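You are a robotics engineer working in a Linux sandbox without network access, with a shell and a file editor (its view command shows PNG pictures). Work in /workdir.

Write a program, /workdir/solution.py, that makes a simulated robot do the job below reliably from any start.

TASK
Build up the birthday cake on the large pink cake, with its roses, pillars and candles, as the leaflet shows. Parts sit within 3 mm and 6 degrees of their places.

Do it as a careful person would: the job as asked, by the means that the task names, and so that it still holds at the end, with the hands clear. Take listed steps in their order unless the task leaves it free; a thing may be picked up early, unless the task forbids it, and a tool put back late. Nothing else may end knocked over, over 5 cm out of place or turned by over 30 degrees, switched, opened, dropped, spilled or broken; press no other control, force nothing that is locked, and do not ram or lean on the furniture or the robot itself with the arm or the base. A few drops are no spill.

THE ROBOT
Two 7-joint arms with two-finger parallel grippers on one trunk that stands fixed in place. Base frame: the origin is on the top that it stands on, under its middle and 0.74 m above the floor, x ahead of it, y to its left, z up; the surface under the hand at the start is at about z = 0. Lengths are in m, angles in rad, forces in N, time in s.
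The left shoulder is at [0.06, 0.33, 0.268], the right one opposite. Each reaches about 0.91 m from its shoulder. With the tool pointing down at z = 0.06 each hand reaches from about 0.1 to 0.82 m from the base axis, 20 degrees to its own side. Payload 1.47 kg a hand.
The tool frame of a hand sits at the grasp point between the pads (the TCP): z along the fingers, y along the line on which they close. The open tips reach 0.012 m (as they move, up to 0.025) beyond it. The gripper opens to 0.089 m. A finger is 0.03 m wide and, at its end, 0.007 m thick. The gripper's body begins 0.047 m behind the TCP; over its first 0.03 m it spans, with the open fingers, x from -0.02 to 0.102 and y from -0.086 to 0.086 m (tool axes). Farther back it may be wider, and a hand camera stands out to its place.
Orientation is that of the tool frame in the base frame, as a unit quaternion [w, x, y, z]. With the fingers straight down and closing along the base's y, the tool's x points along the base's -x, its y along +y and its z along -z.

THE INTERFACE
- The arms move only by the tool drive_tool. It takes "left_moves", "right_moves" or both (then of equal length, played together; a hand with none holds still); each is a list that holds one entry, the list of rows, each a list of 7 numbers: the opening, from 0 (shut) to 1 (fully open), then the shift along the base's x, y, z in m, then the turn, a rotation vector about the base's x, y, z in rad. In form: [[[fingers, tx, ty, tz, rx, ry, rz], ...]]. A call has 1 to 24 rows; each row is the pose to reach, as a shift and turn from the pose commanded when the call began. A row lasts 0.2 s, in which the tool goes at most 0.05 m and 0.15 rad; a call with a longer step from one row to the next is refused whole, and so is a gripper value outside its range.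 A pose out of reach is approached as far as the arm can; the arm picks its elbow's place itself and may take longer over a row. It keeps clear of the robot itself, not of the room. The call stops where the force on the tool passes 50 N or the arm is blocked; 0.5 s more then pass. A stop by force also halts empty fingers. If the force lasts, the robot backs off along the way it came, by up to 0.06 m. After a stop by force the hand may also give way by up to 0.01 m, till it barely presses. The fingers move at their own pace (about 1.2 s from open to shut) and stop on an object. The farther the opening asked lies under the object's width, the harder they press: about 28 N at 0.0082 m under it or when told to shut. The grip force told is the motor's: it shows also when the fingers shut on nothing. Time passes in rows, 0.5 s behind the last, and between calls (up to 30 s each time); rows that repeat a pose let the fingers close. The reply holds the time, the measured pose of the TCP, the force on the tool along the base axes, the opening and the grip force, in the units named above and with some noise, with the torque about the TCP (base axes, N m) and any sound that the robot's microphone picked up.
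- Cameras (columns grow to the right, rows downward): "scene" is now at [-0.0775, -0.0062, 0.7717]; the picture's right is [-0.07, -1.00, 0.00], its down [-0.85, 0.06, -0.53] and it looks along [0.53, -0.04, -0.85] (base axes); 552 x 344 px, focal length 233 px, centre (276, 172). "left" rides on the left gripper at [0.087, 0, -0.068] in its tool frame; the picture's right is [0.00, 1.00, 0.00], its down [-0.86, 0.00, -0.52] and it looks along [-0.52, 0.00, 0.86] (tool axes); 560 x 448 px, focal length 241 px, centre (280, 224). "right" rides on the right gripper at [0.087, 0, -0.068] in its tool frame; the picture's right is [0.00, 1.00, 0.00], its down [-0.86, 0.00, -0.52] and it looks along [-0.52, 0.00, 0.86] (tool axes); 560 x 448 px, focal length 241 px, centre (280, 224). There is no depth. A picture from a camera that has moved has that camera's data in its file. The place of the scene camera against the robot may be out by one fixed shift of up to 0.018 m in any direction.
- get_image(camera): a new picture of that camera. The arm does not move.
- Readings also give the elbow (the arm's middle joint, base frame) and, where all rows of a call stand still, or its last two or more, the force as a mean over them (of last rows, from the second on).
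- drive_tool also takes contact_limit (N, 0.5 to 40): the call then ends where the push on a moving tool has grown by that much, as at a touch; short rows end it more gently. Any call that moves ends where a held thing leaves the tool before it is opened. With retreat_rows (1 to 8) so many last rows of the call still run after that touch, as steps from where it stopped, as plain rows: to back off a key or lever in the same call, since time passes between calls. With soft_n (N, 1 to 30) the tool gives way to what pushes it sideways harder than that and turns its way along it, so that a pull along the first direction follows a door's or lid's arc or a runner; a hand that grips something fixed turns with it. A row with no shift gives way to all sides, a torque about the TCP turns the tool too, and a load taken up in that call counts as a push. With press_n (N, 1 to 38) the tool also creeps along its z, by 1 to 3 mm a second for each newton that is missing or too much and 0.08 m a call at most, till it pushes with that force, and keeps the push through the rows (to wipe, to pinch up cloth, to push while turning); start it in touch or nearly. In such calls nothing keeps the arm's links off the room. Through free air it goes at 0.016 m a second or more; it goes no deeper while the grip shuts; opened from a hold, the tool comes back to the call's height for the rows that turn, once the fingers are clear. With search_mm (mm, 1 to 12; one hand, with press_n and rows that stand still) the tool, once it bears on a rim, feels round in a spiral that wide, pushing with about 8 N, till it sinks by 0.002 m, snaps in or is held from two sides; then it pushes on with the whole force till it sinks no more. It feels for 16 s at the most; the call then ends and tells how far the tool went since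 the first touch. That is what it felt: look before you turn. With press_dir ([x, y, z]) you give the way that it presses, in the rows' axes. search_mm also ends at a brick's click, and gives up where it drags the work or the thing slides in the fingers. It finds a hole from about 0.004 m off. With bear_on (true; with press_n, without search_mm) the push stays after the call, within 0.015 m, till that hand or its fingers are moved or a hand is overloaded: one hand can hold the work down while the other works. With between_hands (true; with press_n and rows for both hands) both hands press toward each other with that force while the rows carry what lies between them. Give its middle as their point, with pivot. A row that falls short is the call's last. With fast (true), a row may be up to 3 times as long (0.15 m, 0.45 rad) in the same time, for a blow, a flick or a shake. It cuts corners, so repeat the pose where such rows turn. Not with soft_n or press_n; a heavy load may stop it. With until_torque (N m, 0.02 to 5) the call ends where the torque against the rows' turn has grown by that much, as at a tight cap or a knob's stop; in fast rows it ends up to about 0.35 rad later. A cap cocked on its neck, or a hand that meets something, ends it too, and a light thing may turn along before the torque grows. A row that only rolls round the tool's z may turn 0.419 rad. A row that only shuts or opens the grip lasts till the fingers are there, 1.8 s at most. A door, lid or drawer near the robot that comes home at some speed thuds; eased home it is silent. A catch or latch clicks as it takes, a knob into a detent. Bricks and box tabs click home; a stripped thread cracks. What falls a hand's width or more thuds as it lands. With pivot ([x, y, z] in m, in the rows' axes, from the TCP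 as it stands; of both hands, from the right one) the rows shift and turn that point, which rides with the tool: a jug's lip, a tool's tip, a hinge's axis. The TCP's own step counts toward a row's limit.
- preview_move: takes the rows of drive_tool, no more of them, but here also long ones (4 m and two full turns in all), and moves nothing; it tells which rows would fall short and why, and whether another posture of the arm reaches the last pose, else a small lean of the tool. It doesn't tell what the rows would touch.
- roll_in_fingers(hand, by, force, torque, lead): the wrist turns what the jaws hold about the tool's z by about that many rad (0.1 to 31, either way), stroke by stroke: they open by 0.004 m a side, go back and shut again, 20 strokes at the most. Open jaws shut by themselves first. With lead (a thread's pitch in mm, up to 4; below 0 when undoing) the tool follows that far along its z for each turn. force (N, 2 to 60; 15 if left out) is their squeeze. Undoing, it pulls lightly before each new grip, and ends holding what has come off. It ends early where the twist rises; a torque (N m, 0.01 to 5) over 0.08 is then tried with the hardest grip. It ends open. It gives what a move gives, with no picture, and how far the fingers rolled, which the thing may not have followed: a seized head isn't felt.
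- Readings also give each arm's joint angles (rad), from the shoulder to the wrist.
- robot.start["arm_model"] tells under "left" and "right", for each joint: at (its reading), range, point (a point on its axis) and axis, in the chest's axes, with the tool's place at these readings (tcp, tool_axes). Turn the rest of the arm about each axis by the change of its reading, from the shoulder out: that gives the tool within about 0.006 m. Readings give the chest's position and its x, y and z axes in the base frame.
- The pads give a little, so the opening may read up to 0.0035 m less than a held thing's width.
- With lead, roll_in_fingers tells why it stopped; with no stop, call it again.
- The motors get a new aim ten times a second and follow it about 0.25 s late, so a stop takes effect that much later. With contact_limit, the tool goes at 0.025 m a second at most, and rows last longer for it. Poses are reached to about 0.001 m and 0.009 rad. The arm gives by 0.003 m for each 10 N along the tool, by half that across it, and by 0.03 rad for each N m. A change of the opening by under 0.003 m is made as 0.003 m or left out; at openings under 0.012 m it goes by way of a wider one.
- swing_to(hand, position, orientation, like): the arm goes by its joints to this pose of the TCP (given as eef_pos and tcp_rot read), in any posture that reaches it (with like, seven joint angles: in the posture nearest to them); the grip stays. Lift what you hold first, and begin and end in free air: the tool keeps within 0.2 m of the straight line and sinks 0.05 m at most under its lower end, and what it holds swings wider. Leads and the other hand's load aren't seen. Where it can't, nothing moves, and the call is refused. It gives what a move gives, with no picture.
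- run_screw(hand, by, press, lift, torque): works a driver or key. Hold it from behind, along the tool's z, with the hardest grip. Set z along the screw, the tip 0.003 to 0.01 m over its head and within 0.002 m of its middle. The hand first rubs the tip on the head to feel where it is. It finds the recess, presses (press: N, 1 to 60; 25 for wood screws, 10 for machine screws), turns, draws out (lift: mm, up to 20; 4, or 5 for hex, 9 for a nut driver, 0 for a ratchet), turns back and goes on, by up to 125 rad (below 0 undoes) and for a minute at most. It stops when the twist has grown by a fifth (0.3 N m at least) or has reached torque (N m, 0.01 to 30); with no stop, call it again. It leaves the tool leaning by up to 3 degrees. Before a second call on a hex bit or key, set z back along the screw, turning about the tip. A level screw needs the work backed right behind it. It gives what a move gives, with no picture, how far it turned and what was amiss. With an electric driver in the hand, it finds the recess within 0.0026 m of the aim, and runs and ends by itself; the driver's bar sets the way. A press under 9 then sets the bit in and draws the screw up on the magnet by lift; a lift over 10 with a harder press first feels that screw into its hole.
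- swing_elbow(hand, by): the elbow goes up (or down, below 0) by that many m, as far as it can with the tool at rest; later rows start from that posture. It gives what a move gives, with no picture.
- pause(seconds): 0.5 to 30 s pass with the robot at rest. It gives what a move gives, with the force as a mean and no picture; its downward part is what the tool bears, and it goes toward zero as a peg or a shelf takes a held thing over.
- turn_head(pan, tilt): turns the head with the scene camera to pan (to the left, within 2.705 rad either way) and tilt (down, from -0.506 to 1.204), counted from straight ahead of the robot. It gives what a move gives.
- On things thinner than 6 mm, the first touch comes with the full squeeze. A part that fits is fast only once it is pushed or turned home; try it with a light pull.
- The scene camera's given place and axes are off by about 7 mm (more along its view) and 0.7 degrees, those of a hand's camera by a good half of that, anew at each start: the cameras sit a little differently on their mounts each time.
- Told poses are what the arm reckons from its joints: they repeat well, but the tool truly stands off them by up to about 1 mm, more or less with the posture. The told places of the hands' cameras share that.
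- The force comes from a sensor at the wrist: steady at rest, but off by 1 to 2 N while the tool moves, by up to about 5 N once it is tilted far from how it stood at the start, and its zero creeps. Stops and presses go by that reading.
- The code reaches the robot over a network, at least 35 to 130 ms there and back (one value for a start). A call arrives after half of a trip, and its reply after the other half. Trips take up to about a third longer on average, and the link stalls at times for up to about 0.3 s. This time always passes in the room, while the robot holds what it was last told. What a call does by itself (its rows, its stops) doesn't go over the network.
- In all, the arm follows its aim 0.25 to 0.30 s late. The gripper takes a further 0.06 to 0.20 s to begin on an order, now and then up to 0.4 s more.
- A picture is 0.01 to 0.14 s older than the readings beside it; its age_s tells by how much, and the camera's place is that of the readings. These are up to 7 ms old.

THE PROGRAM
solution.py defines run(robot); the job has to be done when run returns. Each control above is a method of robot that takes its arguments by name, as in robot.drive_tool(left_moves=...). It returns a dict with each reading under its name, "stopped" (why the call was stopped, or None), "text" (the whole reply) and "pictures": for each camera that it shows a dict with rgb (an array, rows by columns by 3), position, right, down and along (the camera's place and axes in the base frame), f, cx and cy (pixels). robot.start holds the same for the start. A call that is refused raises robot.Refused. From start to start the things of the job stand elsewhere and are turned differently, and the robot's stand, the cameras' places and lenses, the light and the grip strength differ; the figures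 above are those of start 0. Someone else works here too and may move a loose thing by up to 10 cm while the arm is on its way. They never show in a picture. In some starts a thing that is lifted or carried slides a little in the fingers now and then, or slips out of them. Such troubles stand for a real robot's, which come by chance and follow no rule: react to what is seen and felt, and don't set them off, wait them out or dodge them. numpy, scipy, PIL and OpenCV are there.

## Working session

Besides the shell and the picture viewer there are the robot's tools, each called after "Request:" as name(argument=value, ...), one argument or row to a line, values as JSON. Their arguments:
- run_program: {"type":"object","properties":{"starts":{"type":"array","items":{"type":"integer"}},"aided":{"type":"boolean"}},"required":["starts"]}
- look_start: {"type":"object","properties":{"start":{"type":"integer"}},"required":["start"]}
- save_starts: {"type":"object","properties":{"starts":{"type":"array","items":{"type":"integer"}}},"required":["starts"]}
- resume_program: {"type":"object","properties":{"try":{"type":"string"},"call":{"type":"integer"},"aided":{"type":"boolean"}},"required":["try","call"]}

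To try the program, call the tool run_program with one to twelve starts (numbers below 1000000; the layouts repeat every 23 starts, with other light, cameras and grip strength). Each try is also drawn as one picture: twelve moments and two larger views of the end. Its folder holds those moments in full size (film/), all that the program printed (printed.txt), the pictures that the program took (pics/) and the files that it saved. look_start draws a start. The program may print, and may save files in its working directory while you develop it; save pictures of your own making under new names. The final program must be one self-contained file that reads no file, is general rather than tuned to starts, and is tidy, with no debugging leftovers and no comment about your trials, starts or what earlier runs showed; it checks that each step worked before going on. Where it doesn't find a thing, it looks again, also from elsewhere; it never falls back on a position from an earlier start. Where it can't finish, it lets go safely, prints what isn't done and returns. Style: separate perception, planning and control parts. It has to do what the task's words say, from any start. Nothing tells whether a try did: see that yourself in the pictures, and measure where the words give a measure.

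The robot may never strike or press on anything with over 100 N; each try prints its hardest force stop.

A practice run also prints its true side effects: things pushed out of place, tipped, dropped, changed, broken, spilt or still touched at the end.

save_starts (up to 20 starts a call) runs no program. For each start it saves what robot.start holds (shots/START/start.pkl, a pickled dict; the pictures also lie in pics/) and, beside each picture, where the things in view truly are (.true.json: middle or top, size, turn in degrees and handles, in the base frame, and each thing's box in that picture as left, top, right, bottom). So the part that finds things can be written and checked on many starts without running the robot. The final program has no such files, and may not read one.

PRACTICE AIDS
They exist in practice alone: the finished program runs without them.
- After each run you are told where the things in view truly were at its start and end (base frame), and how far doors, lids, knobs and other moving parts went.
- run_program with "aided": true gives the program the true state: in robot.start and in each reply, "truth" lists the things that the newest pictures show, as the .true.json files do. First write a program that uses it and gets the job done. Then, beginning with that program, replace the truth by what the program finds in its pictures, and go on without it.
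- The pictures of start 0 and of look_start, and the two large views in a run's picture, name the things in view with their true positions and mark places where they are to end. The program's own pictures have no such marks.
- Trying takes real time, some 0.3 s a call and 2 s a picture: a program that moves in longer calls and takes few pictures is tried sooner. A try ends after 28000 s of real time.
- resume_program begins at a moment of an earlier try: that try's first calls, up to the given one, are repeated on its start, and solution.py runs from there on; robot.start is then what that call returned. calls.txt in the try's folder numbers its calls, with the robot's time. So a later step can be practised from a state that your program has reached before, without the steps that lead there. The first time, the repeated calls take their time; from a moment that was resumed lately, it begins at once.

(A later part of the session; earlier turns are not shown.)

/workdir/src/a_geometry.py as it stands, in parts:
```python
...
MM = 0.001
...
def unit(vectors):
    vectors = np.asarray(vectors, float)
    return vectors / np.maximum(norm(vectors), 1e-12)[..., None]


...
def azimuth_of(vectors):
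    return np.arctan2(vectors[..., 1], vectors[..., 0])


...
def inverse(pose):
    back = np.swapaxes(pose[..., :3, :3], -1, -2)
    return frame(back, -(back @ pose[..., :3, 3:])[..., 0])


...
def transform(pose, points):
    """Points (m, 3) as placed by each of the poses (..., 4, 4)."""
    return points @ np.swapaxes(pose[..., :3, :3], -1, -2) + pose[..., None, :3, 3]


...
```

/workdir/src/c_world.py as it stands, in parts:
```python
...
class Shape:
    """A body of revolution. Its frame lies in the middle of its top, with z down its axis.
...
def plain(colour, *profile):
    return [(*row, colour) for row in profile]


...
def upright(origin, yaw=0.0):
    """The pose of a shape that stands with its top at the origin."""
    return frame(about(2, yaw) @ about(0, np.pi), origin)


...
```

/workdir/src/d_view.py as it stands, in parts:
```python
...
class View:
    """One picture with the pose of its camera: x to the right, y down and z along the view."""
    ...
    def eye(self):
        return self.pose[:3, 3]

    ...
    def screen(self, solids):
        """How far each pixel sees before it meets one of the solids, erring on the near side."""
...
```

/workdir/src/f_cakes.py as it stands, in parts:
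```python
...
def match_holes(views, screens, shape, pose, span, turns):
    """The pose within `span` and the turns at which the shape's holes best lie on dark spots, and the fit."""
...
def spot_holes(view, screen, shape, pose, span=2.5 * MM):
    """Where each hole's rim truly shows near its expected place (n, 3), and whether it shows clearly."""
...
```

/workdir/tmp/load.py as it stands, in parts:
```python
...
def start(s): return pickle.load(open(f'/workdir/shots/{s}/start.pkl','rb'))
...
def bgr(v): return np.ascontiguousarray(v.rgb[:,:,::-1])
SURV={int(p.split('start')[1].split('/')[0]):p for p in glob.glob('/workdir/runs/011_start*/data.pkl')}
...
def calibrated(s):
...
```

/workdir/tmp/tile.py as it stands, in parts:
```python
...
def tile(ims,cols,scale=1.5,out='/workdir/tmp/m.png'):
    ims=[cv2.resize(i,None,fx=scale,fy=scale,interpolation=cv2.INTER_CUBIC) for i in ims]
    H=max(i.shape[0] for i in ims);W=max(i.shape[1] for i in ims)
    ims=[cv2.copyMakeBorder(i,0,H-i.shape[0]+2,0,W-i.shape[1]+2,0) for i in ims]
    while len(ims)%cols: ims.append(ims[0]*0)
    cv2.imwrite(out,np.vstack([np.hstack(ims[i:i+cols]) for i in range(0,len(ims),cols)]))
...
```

```bash
cd /workdir; cat src/m_plan.py src/r_motion.py; cat tmp/devlog.py tmp/exp_survey.py tmp/load.py tmp/fake.py tmp/tile.py
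```

```text
# ======================================================================================
# Planning: postures, routes and viewpoints
# ======================================================================================

JOINT_WEIGHTS = np.array([1.0, 1.0, 1.0, 1.0, 0.7, 0.7, 0.4])
ROUTE_GAP = 12 * MM


def camera_poses(mount, target, eyes, dips=(0.1, 0.4), rolls=12):
    """Tool poses (eyes, dips, rolls) that show the target from the eyes, `dip` above the picture's middle."""
    sight = axes_along(target - eyes)[:, None, None]
    spin = about(2, np.linspace(0, 2 * np.pi, rolls, endpoint=False))
    axes = sight @ spin @ about(0, -np.array(dips))[:, None]
    return frame(axes, eyes[:, None, None]) @ inverse(mount)


def strain(joints):
    """A cost for postures that lie near the wrist's limits or its singularity."""
    return (2 * np.maximum(np.abs(joints[..., [4, 6]]) - 1.9, 0).sum(-1)
            + 3 * np.maximum(0.45 - np.abs(joints[..., 5]), 0))


class Planner:
    """Finds postures and routes that keep the arms clear of the world and of each other."""

    def __init__(self, start, world):
        self.arms = {hand: Arm(start, hand) for hand in HANDS}
        self.world = world
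        self.random = np.random.default_rng(0)

    def clearance(self, hand, joints, body, rival=None, ignore=()):
        """The least gap for each posture (n, 7); `body` and `rival` are the hand's and the other arm's balls."""
        centres, radii = self.arms[hand].balls(joints, body)
        gaps = self.world.clearance(centres, radii, ignore)
        first_of_hand = len(Arm.BALL_RADII)
        own = self.apart(centres[:, first_of_hand:], radii[first_of_hand:], self.arms[hand].column)
        column = self.arms[OTHER[hand]].column
        other = self.apart(centres, radii, column if rival is None else np.vstack([column, rival]))
        return np.minimum(gaps, np.minimum(own, other))

    @staticmethod
    def apart(centres, radii, rival):
        """The least gap between each set of balls and the rival's; small balls are thinned out."""
        mine = (radii > 10 * MM) | (np.arange(len(radii)) % 3 == 0)
        rival = rival[(rival[:, 3] > 10 * MM) | (np.arange(len(rival)) % 3 == 0)]
        centres = centres[:, mine]
        squares = norm(centres)[..., None] ** 2 - 2 * centres @ rival[:, :3].T + norm(rival[:, :3]) ** 2
        return (np.sqrt(np.maximum(squares, 0)) - radii[mine, None] - rival[:, 3]).min((1, 2))

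    def occupied(self, hand, joints, body):
        """The balls (x, y, z, radius) of the arm in each of the postures, as one list."""
        centres, radii = self.arms[hand].balls(np.atleast_2d(joints), body)
        return np.c_[centres.reshape(-1, 3), np.tile(radii, len(centres))]

    def tracks(self, hand, paths):
        """For paths of poses (n, k, 4, 4): which can be followed, and with what joints (m, k, 7)."""
        joints, usable = self.arms[hand].postures(paths)
        joints, usable = np.swapaxes(joints, 1, 2), usable.all(1)
        usable &= np.abs(np.diff(joints, axis=2)).max((2, 3), initial=0) < 0.7
        return np.nonzero(usable)[0], joints[usable]

    def choose(self, hand, poses, costs, now, body, rival=None, gap=ROUTE_GAP + 5 * MM, tries=600):
        """The cheapest of the poses that can be taken with a gap all round: (cost, pose, joints) or None."""
        index, joints = self.tracks(hand, poses[:, None])
        joints = joints[:, 0]
        costs = costs[index] + 0.25 * norm((joints - now) * JOINT_WEIGHTS) + strain(joints)
        order = np.argsort(costs)[:tries]
        for batch in np.split(order, range(60, len(order), 60)) if len(order) else ():
            clear = batch[self.clearance(hand, joints[batch], body, rival) >= gap]
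            if len(clear):
                return costs[clear[0]], poses[index[clear[0]]], joints[clear[0]]
        return None

    def route(self, hand, start, goal, body, rival):
        """Postures to swing through from start to goal, found on a small lazy roadmap; None if there are none."""
        arm = self.arms[hand]
        ends = self.clearance(hand, np.array([start, goal]), body, rival)
        blends = start + np.array([0, 1, 0.5, 0.25, 0.75])[:, None] * (goal - start)
        lifts = np.outer([0.12, 0.3, 0.55], -arm.signs[1] * np.eye(7)[1])
        spread = self.random.normal(0, 1, (40, 7)) * [0.35, 0.2, 0, 0.3, 0.4, 0.4, 0.4]
        vias = np.vstack([(blends[:, None] + lifts).reshape(-1, 7), np.tile(blends, (8, 1)) + lifts[1] + spread])
        vias = np.clip(vias, arm.low + arm.LIMIT_MARGIN, arm.high - arm.LIMIT_MARGIN)
        tools = arm.forward(vias)[0]
        fit = (self.clearance(hand, vias, body, rival) > ROUTE_GAP) & (tools[:, 2, 3] < 0.62) & (tools[:, 0, 3] > 0.1)
        nodes = np.vstack([start, goal, vias[fit]])
        needs = np.r_[np.minimum(ends - 1 * MM, ROUTE_GAP), np.full(fit.sum(), ROUTE_GAP)]
        lengths = norm((nodes[:, None] - nodes) * JOINT_WEIGHTS) + 0.6
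        checked = set()
        while len(checked) < 90:
            steps = shortest_path(lengths)
            if steps is None:
                break
            fresh = [edge for edge in zip(steps, steps[1:]) if edge not in checked]
            if not fresh:
                return nodes[steps[1:]]
            a, b = fresh[0]
            checked.add((a, b))
            if not self.edge_is_clear(hand, nodes[a], nodes[b], needs[a], needs[b], body, rival):
                lengths[a, b] = lengths[b, a] = np.inf
        return None

    def edge_is_clear(self, hand, a, b, need_a, need_b, body, rival):
        """Whether the straight way between two postures keeps its gap; near the ends theirs will do."""
        sweep = np.abs(b - a) @ [0.6, 0.6, 0.4, 0.5, 0.25, 0.25, 0.11]
        share = np.linspace(0, 1, 3 + int(sweep / 0.02))
        need = np.minimum(ROUTE_GAP, np.minimum(need_a + 0.05 * sweep * share, need_b + 0.05 * sweep * (1 - share)))
        return (self.clearance(hand, a + share[:, None] * (b - a), body, rival) >= need).all()

    def is_direct(self, hand, a, b):
        """Whether the tool keeps as near the straight line between two postures as one swing has to."""
        tools = self.arms[hand].forward(np.linspace(a, b, 12))[0][:, :3, 3]
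        stray = norm(tools - np.linspace(tools[0], tools[-1], 12)).max()
        return stray < 0.15 and tools[:, 2].min() > min(tools[0, 2], tools[-1, 2]) - 0.035


class Coverage:
    """Picks views, one after the other, that show a patch of the table from several sides."""

    def __init__(self, planner, mounts, points, heights, blockers=()):
        self.planner, self.points, self.blockers = planner, points, blockers
        self.seen = []
        self.options = {}
        middle = points.mean(0)
        for hand in HANDS:
            targets = points[planner.random.integers(len(points), size=110)]
            eyes = targets + planner.random.normal(0, 0.07, targets.shape)
            eyes[:, 2] = planner.random.uniform(*heights, len(eyes))
            poses = np.concatenate([camera_poses(mounts[hand], target + (middle - target) * 0.15, eye[None], [0.3], 10)
                                    for target, eye in zip(targets, eyes)]).reshape(-1, 4, 4)
            places = poses[:, :3, 3]
            roomy = (places[:, 0] > 0.15) & (norm((places - planner.arms[OTHER[hand]].shoulder)[:, :2]) > 0.32)
            poses = poses[roomy & planner.arms[hand].postures(poses)[1].any(-1)]
            self.options[hand] = poses, *self.sight(poses @ mounts[hand])

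    def sight(self, cameras):
        """How well each camera shows each point past the fingers, and along which ray."""
        rays = self.points - cameras[:, None, :3, 3]
        local, distance, rays = rays @ cameras[:, :3, :3], norm(rays), unit(rays)
        across, down = np.moveaxis(local[..., :2] / np.maximum(local[..., 2:], 1e-3), -1, 0)
        shown = (down > -0.82) & (((np.abs(across) < 1.05) & (down < 0.14)) | ((np.abs(across) < 0.28) & (down < 0.6)))
        for solid in self.blockers:
            shown &= np.array([solid.hit(camera[:3, 3], ray) for camera, ray in zip(cameras, rays)]) > distance
        return shown * np.minimum(0.38 / distance, 1) ** 2 * ramp(-rays[..., 2], 0.4, 0.7), rays

    def note(self, camera):
        self.seen.append([x[0] for x in self.sight(camera[None])])

    def next_view(self, hand, now, body):
        """The best view for this hand, as Planner.choose gives it."""
        poses, gain, rays = self.options[hand]
        for earlier, earlier_rays in self.seen:
            alike = ramp(np.einsum('nmi,mi->nm', rays, earlier_rays), 0.85, 0.98)
            gain = gain * (1 - np.sqrt(earlier) * (0.45 + 0.5 * alike))
        far = np.maximum(norm(poses[:, :3, 3] - self.planner.arms[OTHER[hand]].shoulder), 0.1)
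        near = norm(poses[:, :3, 3] - self.planner.arms[hand].shoulder)
        return self.planner.choose(hand, poses, near / far * 0.5 - 5 * np.log(gain.mean(1) + 1e-4), now, body)


def shortest_path(lengths):
    """The nodes of the shortest way from node 0 to node 1, or None."""
    cost, before = lengths[0].copy(), np.zeros(len(lengths), int)
    for _ in range(3):
        through = cost[:, None] + lengths
        better = through.min(0) < cost
        before[better], cost[better] = through.argmin(0)[better], through.min(0)[better]
    steps = [1]
    while steps[-1] != 0:
        steps.append(int(before[steps[-1]]))
    return steps[::-1] if np.isfinite(cost[1]) else None


# ======================================================================================
# Control: moving the arms
# ======================================================================================

class Setback(Exception):
    """A step did not work out; the job may try it another way."""


class Arms:
    """Moves the two arms and keeps their latest readings."""

    def __init__(self, robot, planner):
        self.robot, self.planner, self.reading = robot, planner, robot.start
        self.rested = False
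        self.asked = {hand: WIDEST for hand in HANDS}
        self.load = {hand: np.zeros((0, 4)) for hand in HANDS}
        self.mounts = {hand: MOUNT for hand in HANDS}

    def pose(self, hand):
        turn = Rotation.from_quat(np.roll(self.reading[hand + '_tcp_rot'], -1))
        return frame(turn.as_matrix(), self.reading[hand + '_eef_pos'])

    def joints(self, hand):
        return np.array(self.reading[hand + '_joint angles'])

    def opening(self, hand):
        return float(self.reading[hand + '_opening'])

    def force(self, hand):
        return np.array(self.reading.get(hand + '_mean force', self.reading[hand + '_force']))

    def body(self, hand):
        """The hand and what it holds, as balls in the tool frame."""
        return np.vstack([hand_balls(self.opening(hand)), self.load[hand]])

    def occupied(self, hand):
        return self.planner.occupied(hand, self.joints(hand), self.body(hand))

    def picture(self, hand):
        """A picture from a hand, or from the head for None, once the arms have come to rest."""
        if not self.rested:
            self.rest()
        camera = hand or 'scene'
        view = View(self.robot.get_image(camera=camera)['pictures'][camera], hand)
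        if hand:
            view.tool = frame(view.pose[:3, :3] @ MOUNT[:3, :3].T, self.pose(hand)[:3, 3])
            view.pose = view.tool @ self.mounts[hand]
        for side in HANDS:
            view.robot += self.planner.arms[side].solids(self.joints(side), self.pose(side), self.opening(side))
        return view

    def rest(self):
        self.reading, self.rested = self.robot.pause(seconds=0.5), True

    def drive(self, paths, **options):
        """Takes each hand through its poses, one to a row; tells whether it was stopped on the way."""
        moves = {}
        for hand, poses in paths.items():
            now = self.pose(hand)
            turns = rotation_vector(poses[:, :3, :3] @ now[:3, :3].T)
            grip = np.full(len(poses), self.asked[hand] / WIDEST)
            moves[hand + '_moves'] = [np.c_[grip, poses[:, :3, 3] - now[:3, 3], turns].tolist()]
        self.reading, self.rested = self.robot.drive_tool(**moves, **options), False
        return bool(self.reading['stopped'])

    def line(self, hand, goal, rows, rests=0):
        """Evenly spaced poses from the hand's pose to the goal, which is then repeated."""
        now = self.pose(hand)
        share = np.minimum(np.arange(1, rows + rests + 1) / rows, 1)[:, None]
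        axes = rotation(share * rotation_vector(goal[:3, :3] @ now[:3, :3].T)) @ now[:3, :3]
        return frame(axes, now[:3, 3] + share * (goal[:3, 3] - now[:3, 3]))

    def rows_to(self, hand, goal, pace):
        now = self.pose(hand)
        turn = norm(rotation_vector(goal[:3, :3] @ now[:3, :3].T))
        return int(np.clip(np.ceil(max(norm(goal[:3, 3] - now[:3, 3]) / pace, turn / 0.1)), 1, 21))

    def slide(self, hand, goal, pace=25 * MM, rests=0, **options):
        """Moves the tool along a straight line; tells whether it was stopped on the way."""
        return self.drive({hand: self.line(hand, goal, self.rows_to(hand, goal, pace), rests)}, **options)

    def grip(self, hand, opening):
        """Drives the fingers to an opening and returns the one that they reach."""
        self.asked[hand] = opening
        self.drive({hand: self.pose(hand)[None]})
        return self.opening(hand)

    def swing(self, hand, joints, pose=None, splits=3):
        """Goes straight through the joints' space, in halves where the tool would stray too far."""
        now = self.joints(hand)
        if pose is None:
            pose = self.planner.arms[hand].forward(joints[None])[0][0]
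        if not splits or self.planner.is_direct(hand, now, joints):
            turn = np.roll(Rotation.from_matrix(pose[:3, :3]).as_quat(), 1)
            self.rested = False
            try:
                self.reading = self.robot.swing_to(hand=hand, position=pose[:3, 3].tolist(),
                                                   orientation=turn.tolist(), like=joints.tolist())
            except self.robot.Refused as refusal:
                if not splits:
                    raise Setback(f'the {hand} arm cannot swing there: {refusal}') from refusal
            else:
                if self.reading['stopped']:
                    raise Setback(f'the {hand} arm was stopped: {self.reading["stopped"]}')
                return
        self.swing(hand, (now + joints) / 2, None, splits - 1)
        self.swing(hand, joints, pose, splits - 1)

    def go(self, hand, pose, joints, may_shift_other=True):
        """Takes the hand to a pose in free air, moving the other arm aside if it is in the way."""
        body, other = self.body(hand), OTHER[hand]
        rival = self.occupied(other)
        route = None
        if self.planner.clearance(hand, joints[None], body, rival)[0] > ROUTE_GAP / 2:
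            route = self.planner.route(hand, self.joints(hand), joints, body, rival)
        if route is None and may_shift_other:
            self.step_aside(other, self.planner.occupied(hand, np.linspace(self.joints(hand), joints, 4), body))
            route = self.planner.route(hand, self.joints(hand), joints, body, self.occupied(other))
        if route is None:
            raise Setback(f'no free way for the {hand} arm')
        for via in route[:-1]:
            self.swing(hand, via)
        self.swing(hand, joints, pose)

    def step_aside(self, hand, keep_off):
        """Parks the hand, fingers down, well away from the given balls."""
        arm = self.planner.arms[hand]
        outward = np.sign(arm.shoulder[1])
        swivel, span, height, yaw = grid(np.arange(0, 1.3, 0.2), [0.35, 0.45], [0.33, 0.42], [-1, 0, 1]).T
        places = arm.shoulder * [1, 1, 0] + direction(outward * swivel) * span[:, None] + height[:, None] * UP
        poses = upright(places, outward * swivel + yaw)
        found = self.planner.choose(hand, poses, np.zeros(len(poses)), self.joints(hand), self.body(hand),
                                    keep_off + [0, 0, 0, 0.05])
        if found is None:
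            raise Setback(f'no place to park the {hand} arm')
        self.go(hand, *found[1:], may_shift_other=False)


import pickle, time
_LOG = open('log.txt', 'a', buffering=1)
def log(*a):
    with np.printoptions(precision=4, suppress=True, linewidth=200):
        print(*a, file=_LOG)
class Spy:
    """dev only: logs every call"""
    def __init__(s, robot):
        s.r = robot; s.start = robot.start; s.Refused = robot.Refused; s.n = 0; s.t0 = time.time(); s.truth = None; s.cpu = time.process_time()
    def __getattr__(s, name):
        f = getattr(s.r, name)
        def call(**kw):
            s.n += 1; cpu = time.process_time() - s.cpu
            try: o = f(**kw)
            except s.Refused as e:
                log(f'#{s.n}', name, 'REFUSED', e); s.n -= 1; raise
            s.cpu = time.process_time()
            s.truth = o.get('truth', s.truth)
            hs = [h for h in HANDS if kw.get('hand') == h or h + '_moves' in kw]
            txt = f'   #{s.n} {name} rt={time.time()-s.t0:.0f} cpu={cpu:.1f} t={o.get("clock")} ' + ' '.join(f'{k}={v}' for k, v in kw.items() if k not in ('left_moves','right_moves','position','orientation','like','hand'))
            for h in hs:
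                if name == 'drive_tool': txt += f' {h} n={len(kw[h+"_moves"][0])} d={np.round(np.array(kw[h+"_moves"][0][-1][1:4])*1000,1)}'
                if name == 'swing_to': txt += f' {h} err={np.round((np.array(o[h+"_eef_pos"])-kw["position"])*1000,1)} dq={np.abs(np.array(o[h+"_joint angles"])-kw["like"]).max():.2f}'
                txt += f' p={o[h+"_eef_pos"]} F={o.get(h+"_mean force",o[h+"_force"])} w={o[h+"_opening"]} q={np.round(o[h+"_joint angles"],2).tolist()}'
            if o.get('stopped'): txt += ' STOPPED ' + str(o['stopped'])
            odd = {k: v for k, v in o.items() if not k.startswith(('left_','right_','chest','head','truth','text','pictures','clock','stopped','arm_model')) and 'allow' not in k}
            if odd: txt += ' ' + str(odd)
            log(txt); return o
        return call
def pack(v, **kw):
    d = dict(vars(v)); d['robot'] = [(type(s).__name__, s.pose, s.half if isinstance(s, Box) else s.reach) for s in v.robot]; d.update(kw); return d
def run(robot):
    robot = Spy(robot)
    world = World(); planner = Planner(robot.start, world); arms = Arms(robot, planner)
    mat, fit = find_mat(View(robot.start['pictures']['scene']))
    log('mat', mat[:3, 3], fit)
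    data = {'start': robot.start, 'mat': mat, 'views': []}
    world.floor = 0.255
    def snap(h, tag):
        v = arms.picture(h); data['views'].append(pack(v, tag=tag, truth=robot.truth))
        if h: log('pic', tag, (v.tool[:3, 3] - arms.pose(h)[:3, 3]) * 1000, rotation_vector(v.tool[:3, :3] @ arms.pose(h)[:3, :3].T))
        return v
    def visit(hands, target, eye, tag, spread=0.05, roll=None):
        offs = grid(*[np.arange(-2, 3) * spread] * 2, [0, 0.04, 0.1, 0.16])
        for h in hands:
            poses = camera_poses(MOUNT, target, eye + offs)
            costs = (norm(offs) * 8)[:, None, None] + 0 * poses[..., 0, 0]
            if roll is not None: costs = costs + 2 * angle_between(poses[..., :3, 0], direction(roll))
            f = planner.choose(h, poses.reshape(-1, 4, 4), costs.ravel(), arms.joints(h), arms.body(h))
        try:
            arms.go(h, *f[1:]); snap(h, tag)
        except Setback as e: log('SETBACK', e)
    points = transform(mat, grid(np.arange(-0.52, 0.53, 0.04), np.arange(-0.24, 0.25, 0.04), [0.01]))
    points = points[np.min([norm((points - planner.arms[h].shoulder)[:, :2]) for h in HANDS], 0) > 0.1]
    cover = Coverage(planner, arms.mounts, points, (0.34, 0.45))
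    for i in range(10):
        found = {h: cover.next_view(h, arms.joints(h), arms.body(h)) for h in HANDS}
        h = min((h for h in HANDS if found[h]), key=lambda h: found[h][0])
        log('view', h, found[h][0])
        try:
            arms.go(h, *found[h][1:]); snap(h, 'survey')
        except Setback as e: log('SETBACK', e)
        cover.note(found[h][1] @ MOUNT)
    T = [t for d in data['views'] for t in d['truth'] if 'large' in t['name']][-1]
    c = np.array([*T['centre'][:2], 0.087])
    for h in HANDS:
        az = azimuth_of(c - planner.arms[h].shoulder)
        for k, (a, r) in enumerate([(-1.7, 0.12), (0, 0.03), (1.7, 0.12)]):
            visit([h], c, c + direction(az + a) * r + UP * 0.25, 'calib', 0.02, az + a)
    arms.step_aside('right', arms.occupied('left'))
    snap(None, 'scene')
    pickle.dump(data, open('data.pkl', 'wb'))
import glob,pickle,time,sys,json
exec(''.join(open(f).read() for f in sorted(glob.glob('/workdir/src/[a-x]_*.py'))))
np.set_printoptions(precision=4,suppress=True,linewidth=170)
sys.path.insert(0,'/workdir/tmp')
from tile import tile
from geo import truth
def start(s): return pickle.load(open(f'/workdir/shots/{s}/start.pkl','rb'))
def data(path):
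    d=pickle.load(open(path,'rb')); V=[]
    for x in d['views']:
        v=View.__new__(View); v.__dict__.update(x); V.append(v)
        v.robot=[Box(p,h) if n=='Box' else Ball(p[:3,3],h) for n,p,h in v.robot] if isinstance(v.robot,list) else []
    d['views']=V; return d
def bgr(v): return np.ascontiguousarray(v.rgb[:,:,::-1])
SURV={int(p.split('start')[1].split('/')[0]):p for p in glob.glob('/workdir/runs/011_start*/data.pkl')}
def alltruth(d,s=None):
    T={}
    for v in d['views']:
        for t in v.truth or []: T[(t['name'],tuple(t['centre']))]=t
    return list(T.values())
def readtool(v):
    i=0 if v.hand=='left' else 1; n=len(v.robot)//2
    return v.robot[i*n+17].pose@inverse(hand_boxes(0.0888)[0][0].pose)
def calibrated(s):
    import os
    d=data(SURV[s]); V=[v for v in d['views'] if v.hand]; f=f'/workdir/tmp/cal{s}.pkl'
    for v in V: v.tool=frame(v.tool[:3,:3],readtool(v)[:3,3])
    if not os.path.exists(f):
        S=[v.screen(v.robot) for v in V]
        pose,m,ok=calibrate(V,S,find_pink_disc(V,S,d['mat']))
        for v in V: v.pose=v.tool@m[v.hand]
        if not first_hole_is_red(V,S,pose): pose=pose@frame(about(2,np.pi))
        pickle.dump((pose,m),open(f,'wb'))
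    d['cake'],d['mounts']=pickle.load(open(f,'rb'))
    for v in V: v.pose=v.tool@d['mounts'][v.hand]
    d['hand']=V; d['scenes']=[View(d['start']['pictures']['scene']),d['views'][-1]]; d['truth']=alltruth(d)
    return d
# kinematic stand-in for the robot, for dry runs of the planner
import numpy as np, pickle, sys
from scipy.spatial.transform import Rotation
class Refused(Exception): pass
class Fake:
    Refused=Refused
    def __init__(s,st,ns):
        s.start=pickle.load(open(f'/workdir/shots/{st}/start.pkl','rb')); s.o=dict(s.start); s.ns=ns; s.st=st
        s.arms={h:ns['Arm'](s.start,h) for h in ('left','right')}
        from geo import truth
        s.o['truth']=truth(st)
    def set(s,h,q,T=None):
        if T is None: T=s.arms[h].forward(np.array([q]))[0][0]
        s.o=dict(s.o); s.o[h+'_joint angles']=list(q); s.o[h+'_eef_pos']=np.round(T[:3,3],4).tolist(); s.o[h+'_tcp_rot']=np.roll(Rotation.from_matrix(T[:3,:3]).as_quat(),1).tolist()
    def swing_to(s,hand,position,orientation,like):
        s.o['clock']+=1.05+1.05*np.abs(np.array(like)-s.o[hand+'_joint angles']).max(); s.set(hand,like); return s.o
    def get_image(s,camera): return s.o
    def pause(s,seconds): return s.o
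import cv2,numpy as np,sys
def tile(ims,cols,scale=1.5,out='/workdir/tmp/m.png'):
    ims=[cv2.resize(i,None,fx=scale,fy=scale,interpolation=cv2.INTER_CUBIC) for i in ims]
    H=max(i.shape[0] for i in ims);W=max(i.shape[1] for i in ims)
    ims=[cv2.copyMakeBorder(i,0,H-i.shape[0]+2,0,W-i.shape[1]+2,0) for i in ims]
    while len(ims)%cols: ims.append(ims[0]*0)
    cv2.imwrite(out,np.vstack([np.hstack(ims[i:i+cols]) for i in range(0,len(ims),cols)]))
if __name__=='__main__':
    tile([cv2.imread(f) for f in sys.argv[4:]],int(sys.argv[2]),float(sys.argv[3]),sys.argv[1])
```

```bash
cd /workdir; cat tmp/geo.py | head -60; python3 - <<'E'
exec(open('/workdir/tmp/load.py').read())
d=calibrated(0)
for t in d['truth']: print({k:v for k,v in t.items() if k!='box'})
E
```

```text
import numpy as np,pickle,cv2
def ray(p,u,v):
    d=p['along']+p['right']*(u-p['cx'])/p['f']+p['down']*(v-p['cy'])/p['f']; return d/np.linalg.norm(d)
def tri(obs):
    A=np.zeros((3,3));b=np.zeros(3)
    for p,u,v in obs:
        d=ray(p,u,v);M=np.eye(3)-np.outer(d,d);A+=M;b+=M@p['position']
    return np.linalg.solve(A,b)
def onz(p,u,v,z):
    d=ray(p,u,v);return p['position']+d*(z-p['position'][2])/d[2]
def proj(p,X):
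    d=np.asarray(X)-p['position'];z=d@p['along'];return np.stack([p['cx']+p['f']*(d@p['right'])/z,p['cy']+p['f']*(d@p['down'])/z],-1)
import json
def truth(s):
    th={}
    for c in ['scene','left','right']:
        for t in json.load(open(f'/workdir/shots/{s}/pics/000_{c}.true.json'))['things']:
            th[(t['name'],tuple(t['centre']))]=t
    return list(th.values())
def ortho(p,o,yaw,us,vs,z):
    U,V=np.meshgrid(us,vs); c,s=np.cos(yaw),np.sin(yaw)
    X=np.stack([o[0]+c*U-s*V,o[1]+s*U+c*V,0*U+z],-1)
    uv=proj(p,X).astype(np.float32)-0.5
    uv[((X-p['position'])@p['along'])<0.01]=-10
    return cv2.remap(p['rgb'],uv[...,0],uv[...,1],cv2.INTER_LINEAR)
{'name': 'large pink cake', 'centre': [0.456, -0.016, 0.049], 'size': [0.23, 0.23, 0.077], 'yaw': 134.0, 'tilt': 0, 'foot_top_z': [0.01, 0.087]}
{'name': 'spiked cake pillar', 'centre': [0.681, -0.339, 0.021], 'size': [0.023, 0.023, 0.072], 'yaw': 29.0, 'tilt': 91, 'foot_top_z': [0.006, 0.037]}
{'name': 'spiked cake pillar', 'centre': [0.679, -0.394, 0.036], 'size': [0.023, 0.023, 0.072], 'yaw': 171.0, 'tilt': 0, 'foot_top_z': [0.0, 0.072]}
{'name': 'spiked cake pillar', 'centre': [0.6, -0.216, 0.021], 'size': [0.023, 0.023, 0.072], 'yaw': -135.0, 'tilt': 91, 'foot_top_z': [0.006, 0.037]}
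{'name': 'spiked cake pillar', 'centre': [0.489, -0.196, 0.021], 'size': [0.023, 0.023, 0.072], 'yaw': -62.0, 'tilt': 91, 'foot_top_z': [0.006, 0.037]}
{'name': 'red sugar rose', 'centre': [0.602, 0.039, 0.029], 'size': [0.023, 0.022, 0.037], 'yaw': -90.0, 'tilt': 0, 'foot_top_z': [0.01, 0.047]}
{'name': 'yellow sugar rose', 'centre': [0.756, -0.119, 0.029], 'size': [0.023, 0.022, 0.037], 'yaw': -81.0, 'tilt': 0, 'foot_top_z': [0.01, 0.047]}
{'name': 'red sugar rose', 'centre': [0.691, -0.298, 0.029], 'size': [0.023, 0.022, 0.037], 'yaw': -112.0, 'tilt': 0, 'foot_top_z': [0.01, 0.047]}
{'name': 'yellow sugar rose', 'centre': [0.753, -0.299, 0.029], 'size': [0.023, 0.022, 0.037], 'yaw': -87.0, 'tilt': 0, 'foot_top_z': [0.01, 0.047]}
{'name': 'red sugar rose', 'centre': [0.42, -0.187, 0.029], 'size': [0.023, 0.022, 0.037], 'yaw': -119.0, 'tilt': 0, 'foot_top_z': [0.01, 0.047]}
{'name': 'yellow sugar rose', 'centre': [0.82, -0.173, 0.019], 'size': [0.023, 0.022, 0.037], 'yaw': 124.0, 'tilt': 0, 'foot_top_z': [0.0, 0.037]}
{'name': 'separator plate', 'centre': [0.662, -0.074, 0.03], 'size': [0.112, 0.112, 0.039], 'yaw': 43.0, 'tilt': 0, 'foot_top_z': [0.01, 0.049]}
{'name': 'small white cake', 'centre': [0.213, 0.153, 0.066], 'size': [0.144, 0.144, 0.055], 'yaw': 134.0, 'tilt': 0, 'foot_top_z': [0.038, 0.093]}
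{'name': 'gold candle holder', 'centre': [0.575, 0.068, 0.027], 'size': [0.017, 0.017, 0.033], 'yaw': 122.0, 'tilt': 0, 'foot_top_z': [0.01, 0.043]}
{'name': 'blue twist candle', 'centre': [0.392, 0.219, 0.039], 'size': [0.009, 0.009, 0.057], 'yaw': 134.0, 'tilt': 0, 'foot_top_z': [0.01, 0.067]}
{'name': 'gold candle holder', 'centre': [0.264, -0.017, 0.027], 'size': [0.017, 0.017, 0.033], 'yaw': -87.0, 'tilt': 0, 'foot_top_z': [0.01, 0.043]}
{'name': 'blue twist candle', 'centre': [0.357, 0.255, 0.039], 'size': [0.009, 0.009, 0.057], 'yaw': 134.0, 'tilt': 0, 'foot_top_z': [0.01, 0.067]}
{'name': 'gold candle holder', 'centre': [0.216, 0.329, 0.027], 'size': [0.017, 0.017, 0.033], 'yaw': -24.0, 'tilt': 0, 'foot_top_z': [0.01, 0.043]}
{'name': 'blue twist candle', 'centre': [0.323, 0.291, 0.039], 'size': [0.009, 0.009, 0.057], 'yaw': 134.0, 'tilt': 0, 'foot_top_z': [0.01, 0.067]}
```

View /workdir/start0/pics/000_scene.png

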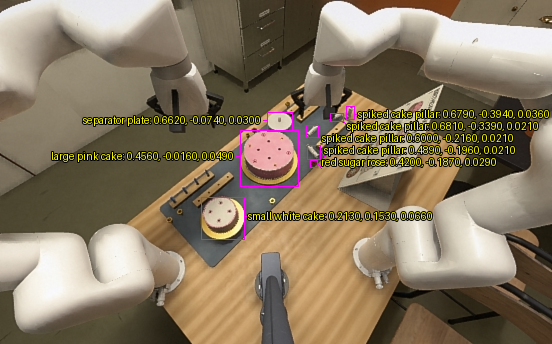

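```bash
cd /workdir; python3 - <<'E'
exec(open('/workdir/tmp/load.py').read())
d=calibrated(0)
tile([bgr(v) for v in d['hand'][:9]],3,1.1)
E
```

```text
(no output)
```

View /workdir/tmp/m.png

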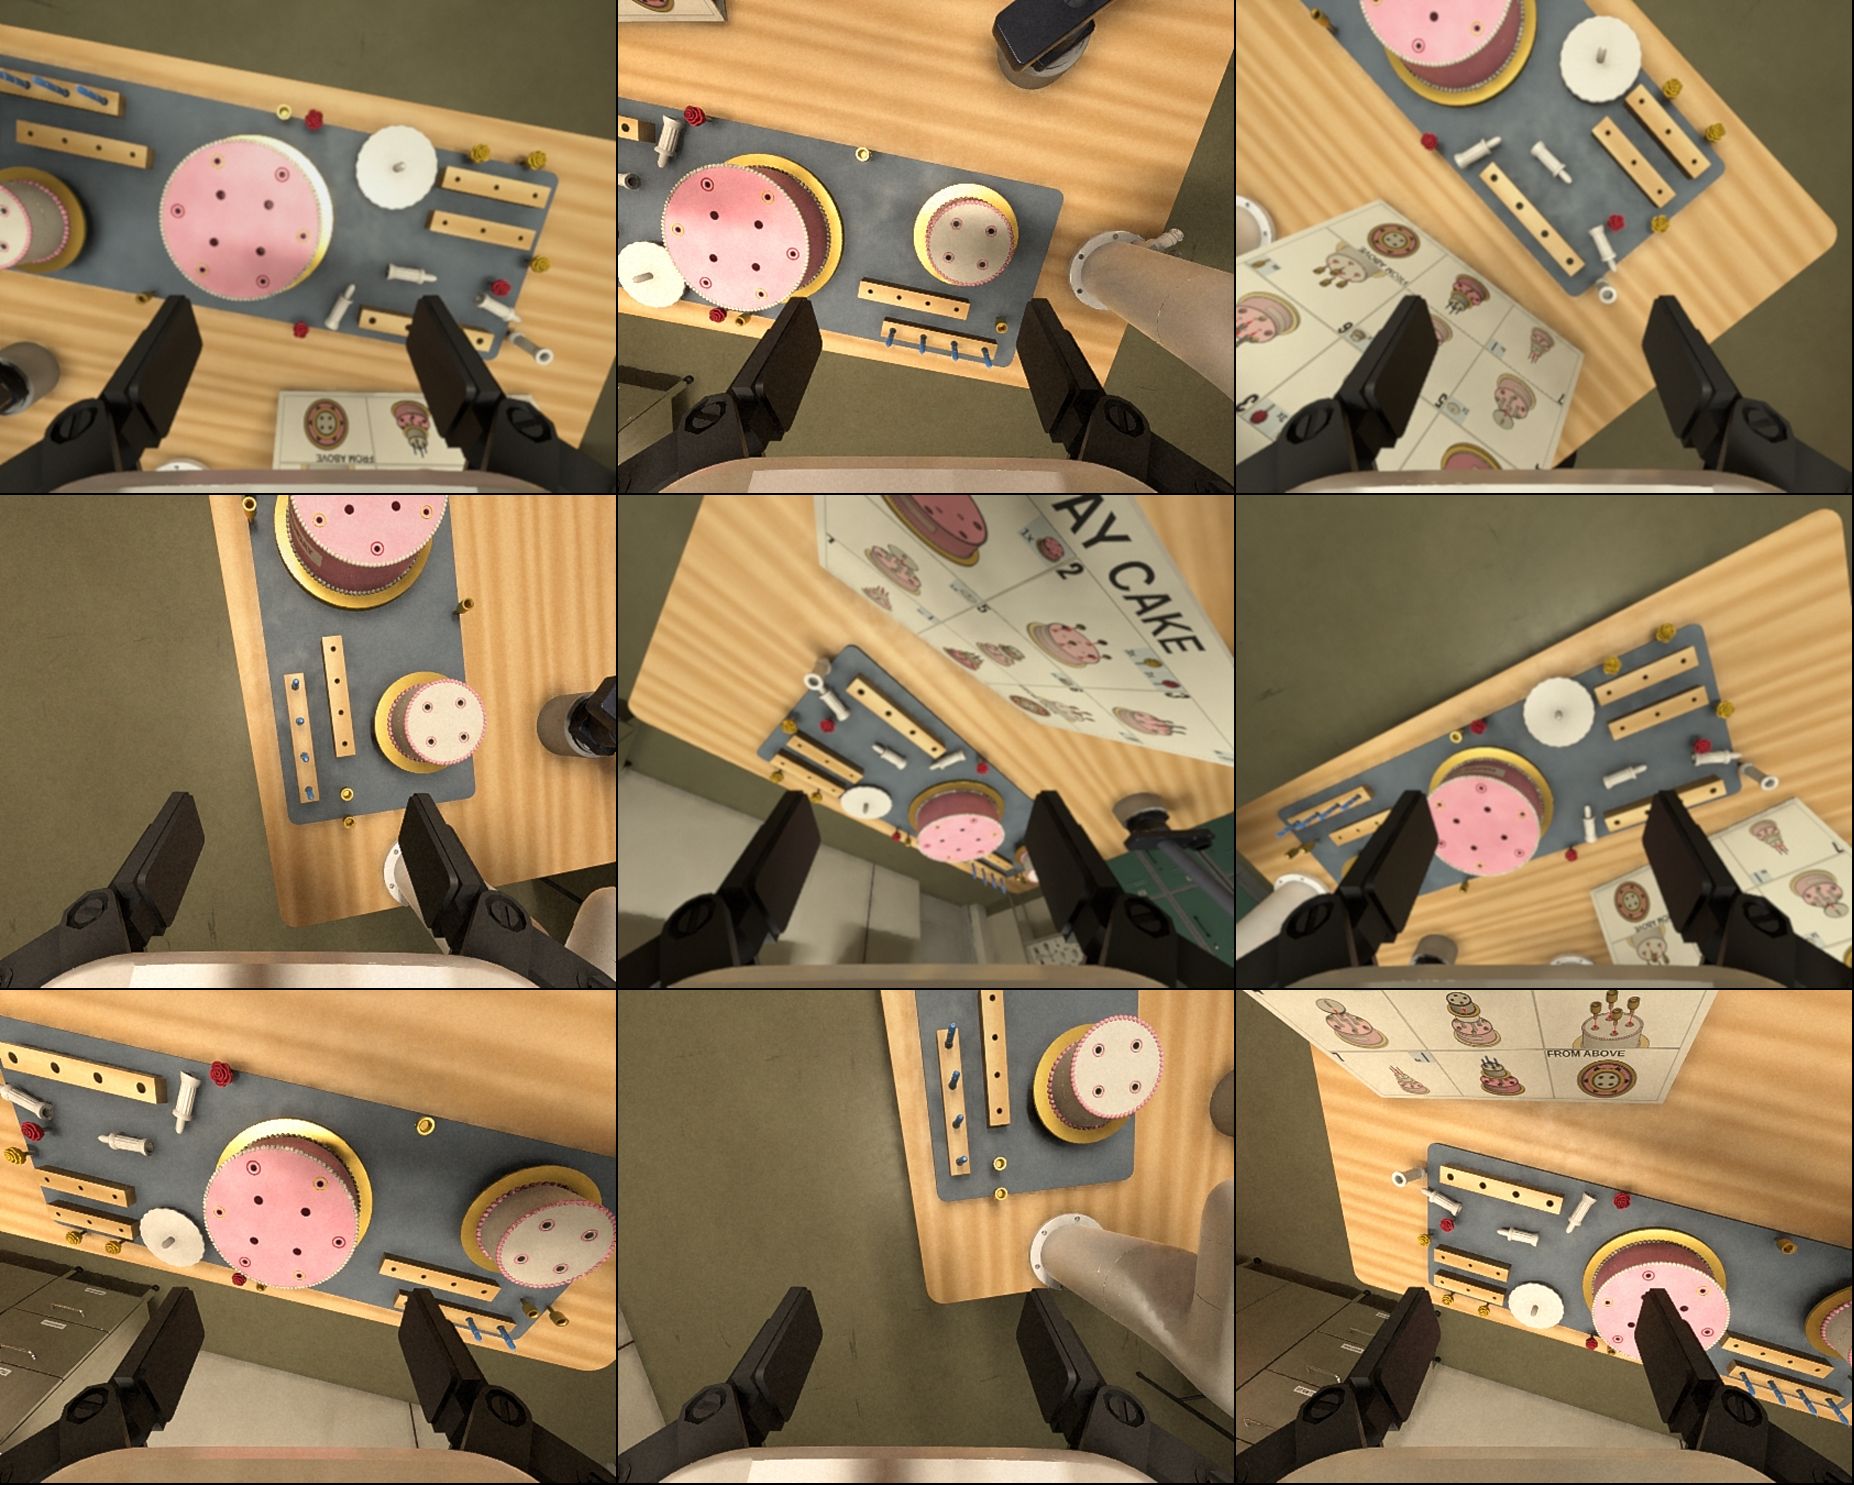

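```bash
cd /workdir; cat > tmp/t6.py <<'E'
exec(open('/workdir/tmp/load.py').read())
def uv(rows): return [(np.hypot(u,v),np.degrees(np.arctan2(-v,u)),b) for u,v,b in rows]
H=[(u,v,3.7) for v in(-105,-45) for u in(-378,-323,-268)]+[(u,115,5.6) for u in(-368,-313,-258,-203)]+[(u,-54,3.7) for u in (169,214,259,304)]
B=Shape('board',plain('x',(0,1),(1,1)),uv(H))
R=[]
for s in sorted(SURV):
    d=calibrated(s); V=d['hand']; S=[v.screen(v.robot) for v in V]; t=time.time()
    m=d['mat']; p0=upright(np.r_[m[:2,3],0.03],azimuth_of(m[:3,0]))
    pose,fit=match_holes(V,S,B,p0,0.05,np.radians(np.r_[np.arange(-5,5.1,0.3),180+np.arange(-5,5.1,0.3)]))
    sc=[x for x in d['truth'] if 'small' in x['name']]
    bd=[x for x in d['truth'] if 'board' in x['name']]
    print(s,round(fit,3),pose[:3,3],np.degrees(azimuth_of(pose[:3,0])).round(1),(pose-p0)[:2,3],[(x['centre'],x['yaw']) for x in bd],[(transform(inverse(pose),np.array([x['centre']]))[0],x['yaw']) for x in sc],round(time.time()-t,1))
    # triangulate holes
    A=np.zeros((len(H),3,3));b=np.zeros((len(H),3))
    for v,sn in zip(V,S):
        pl,cl=spot_holes(v,sn,B,pose,4*MM)
        for i in np.flatnonzero(cl):
            r=unit(pl[i]-v.eye); M=np.eye(3)-np.outer(r,r); A[i]+=M;b[i]+=M@v.eye
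    X=np.array([np.linalg.solve(a,c) if np.linalg.eigvalsh(a)[0]>0.1 else [np.nan]*3 for a,c in zip(A,b)])
    R.append(transform(inverse(pose),X)*1000)
print(np.nanmedian(R,0))
E
python3 tmp/t6.py; python3 - <<'E'
exec(open('/workdir/tmp/load.py').read())
tile([bgr(View(start(s)['pictures']['scene'])) for s in (1,2,3,4,6,7,9,11,13,18,19,5)],3,1.1)
E
```

```text
0 0.259 [ 0.4581 -0.0144  0.03  ] 134.0 [ 0.0156 -0.0004] [] [(array([ 0.2907, -0.0601, -0.036 ]), 134.0)] 2.1
1 0.292 [ 0.4656 -0.0184  0.03  ] 134.3 [ 0.0262 -0.0148] [] [(array([ 0.2898, -0.0616, -0.036 ]), 134.0)] 2.0
2 0.272 [0.5189 0.1492 0.03  ] 88.4 [0.005  0.0009] [([0.517, 0.149, 0.023], 88.0)] [(array([ 0.2902, -0.0591, -0.036 ]), 88.0)] 2.0
3 0.281 [ 0.4641 -0.0283  0.03  ] 135.5 [ 0.0212 -0.    ] [] [(array([ 0.2886, -0.0603, -0.036 ]), 135.0)] 2.1
4 0.288 [0.507 0.151 0.03 ] 90.5 [ 0.017 -0.004] [([0.505, 0.15, 0.023], 90.0)] [(array([ 0.2895, -0.0595, -0.036 ]), 90.0)] 2.0
6 0.263 [0.508  0.1505 0.03  ] 90.5 [-0.0007  0.012 ] [([0.505, 0.15, 0.023], 90.0)] [(array([ 0.29  , -0.0604, -0.036 ]), 90.0)] 2.0
7 0.265 [ 0.4677 -0.0292  0.03  ] 135.8 [ 0.0103 -0.0153] [] [(array([ 0.2894, -0.0607, -0.036 ]), 135.0)] 2.1
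9 0.251 [ 0.4648 -0.029   0.03  ] 135.5 [ 0.0148 -0.0078] [] [(array([ 0.2896, -0.0603, -0.036 ]), 135.0)] 2.1
11 0.229 [0.5042 0.1455 0.03  ] 90.8 [ 0.0231 -0.0054] [([0.502, 0.144, 0.023], 90.0)] [(array([ 0.2894, -0.0592, -0.036 ]), 90.0)] 2.0
13 0.291 [ 0.4288 -0.0518  0.03  ] 132.8 [ 0.0187 -0.0139] [([0.428, -0.055, 0.023], 132.0)] [(array([ 0.2889, -0.0607, -0.036 ]), 132.0)] 2.1
18 0.242 [ 0.4634 -0.029   0.03  ] 135.5 [ 0.017  -0.0255] [] [(array([ 0.2886, -0.0593, -0.036 ]), 135.0)] 1.9
19 0.275 [0.5002 0.1607 0.03  ] 88.4 [-0.0088  0.0072] [([0.497, 0.161, 0.023], 88.0)] [(array([ 0.2897, -0.0603, -0.036 ]), 88.0)] 1.9
[[-376.7731  104.2809   -2.0891]
 [-321.7769  104.7949   -2.0279]
 [-266.7688  105.3184   -1.9026]
 [-376.3119   44.4603   -1.9539]
 [-321.2563   44.8451   -1.8898]
 [-266.3136   45.4223   -1.9743]
 [-365.1818 -115.386    -3.5111]
 [-310.233  -114.9691   -3.5313]
 [-255.1969 -114.539    -3.5998]
 [-200.1248 -114.1354   -3.6751]
 [ 168.7941   53.8645    0.0068]
 [ 213.7008   54.2273    0.0291]
 [ 258.6232   54.5804    0.0185]
 [ 303.7535   54.8708    0.0706]]
```

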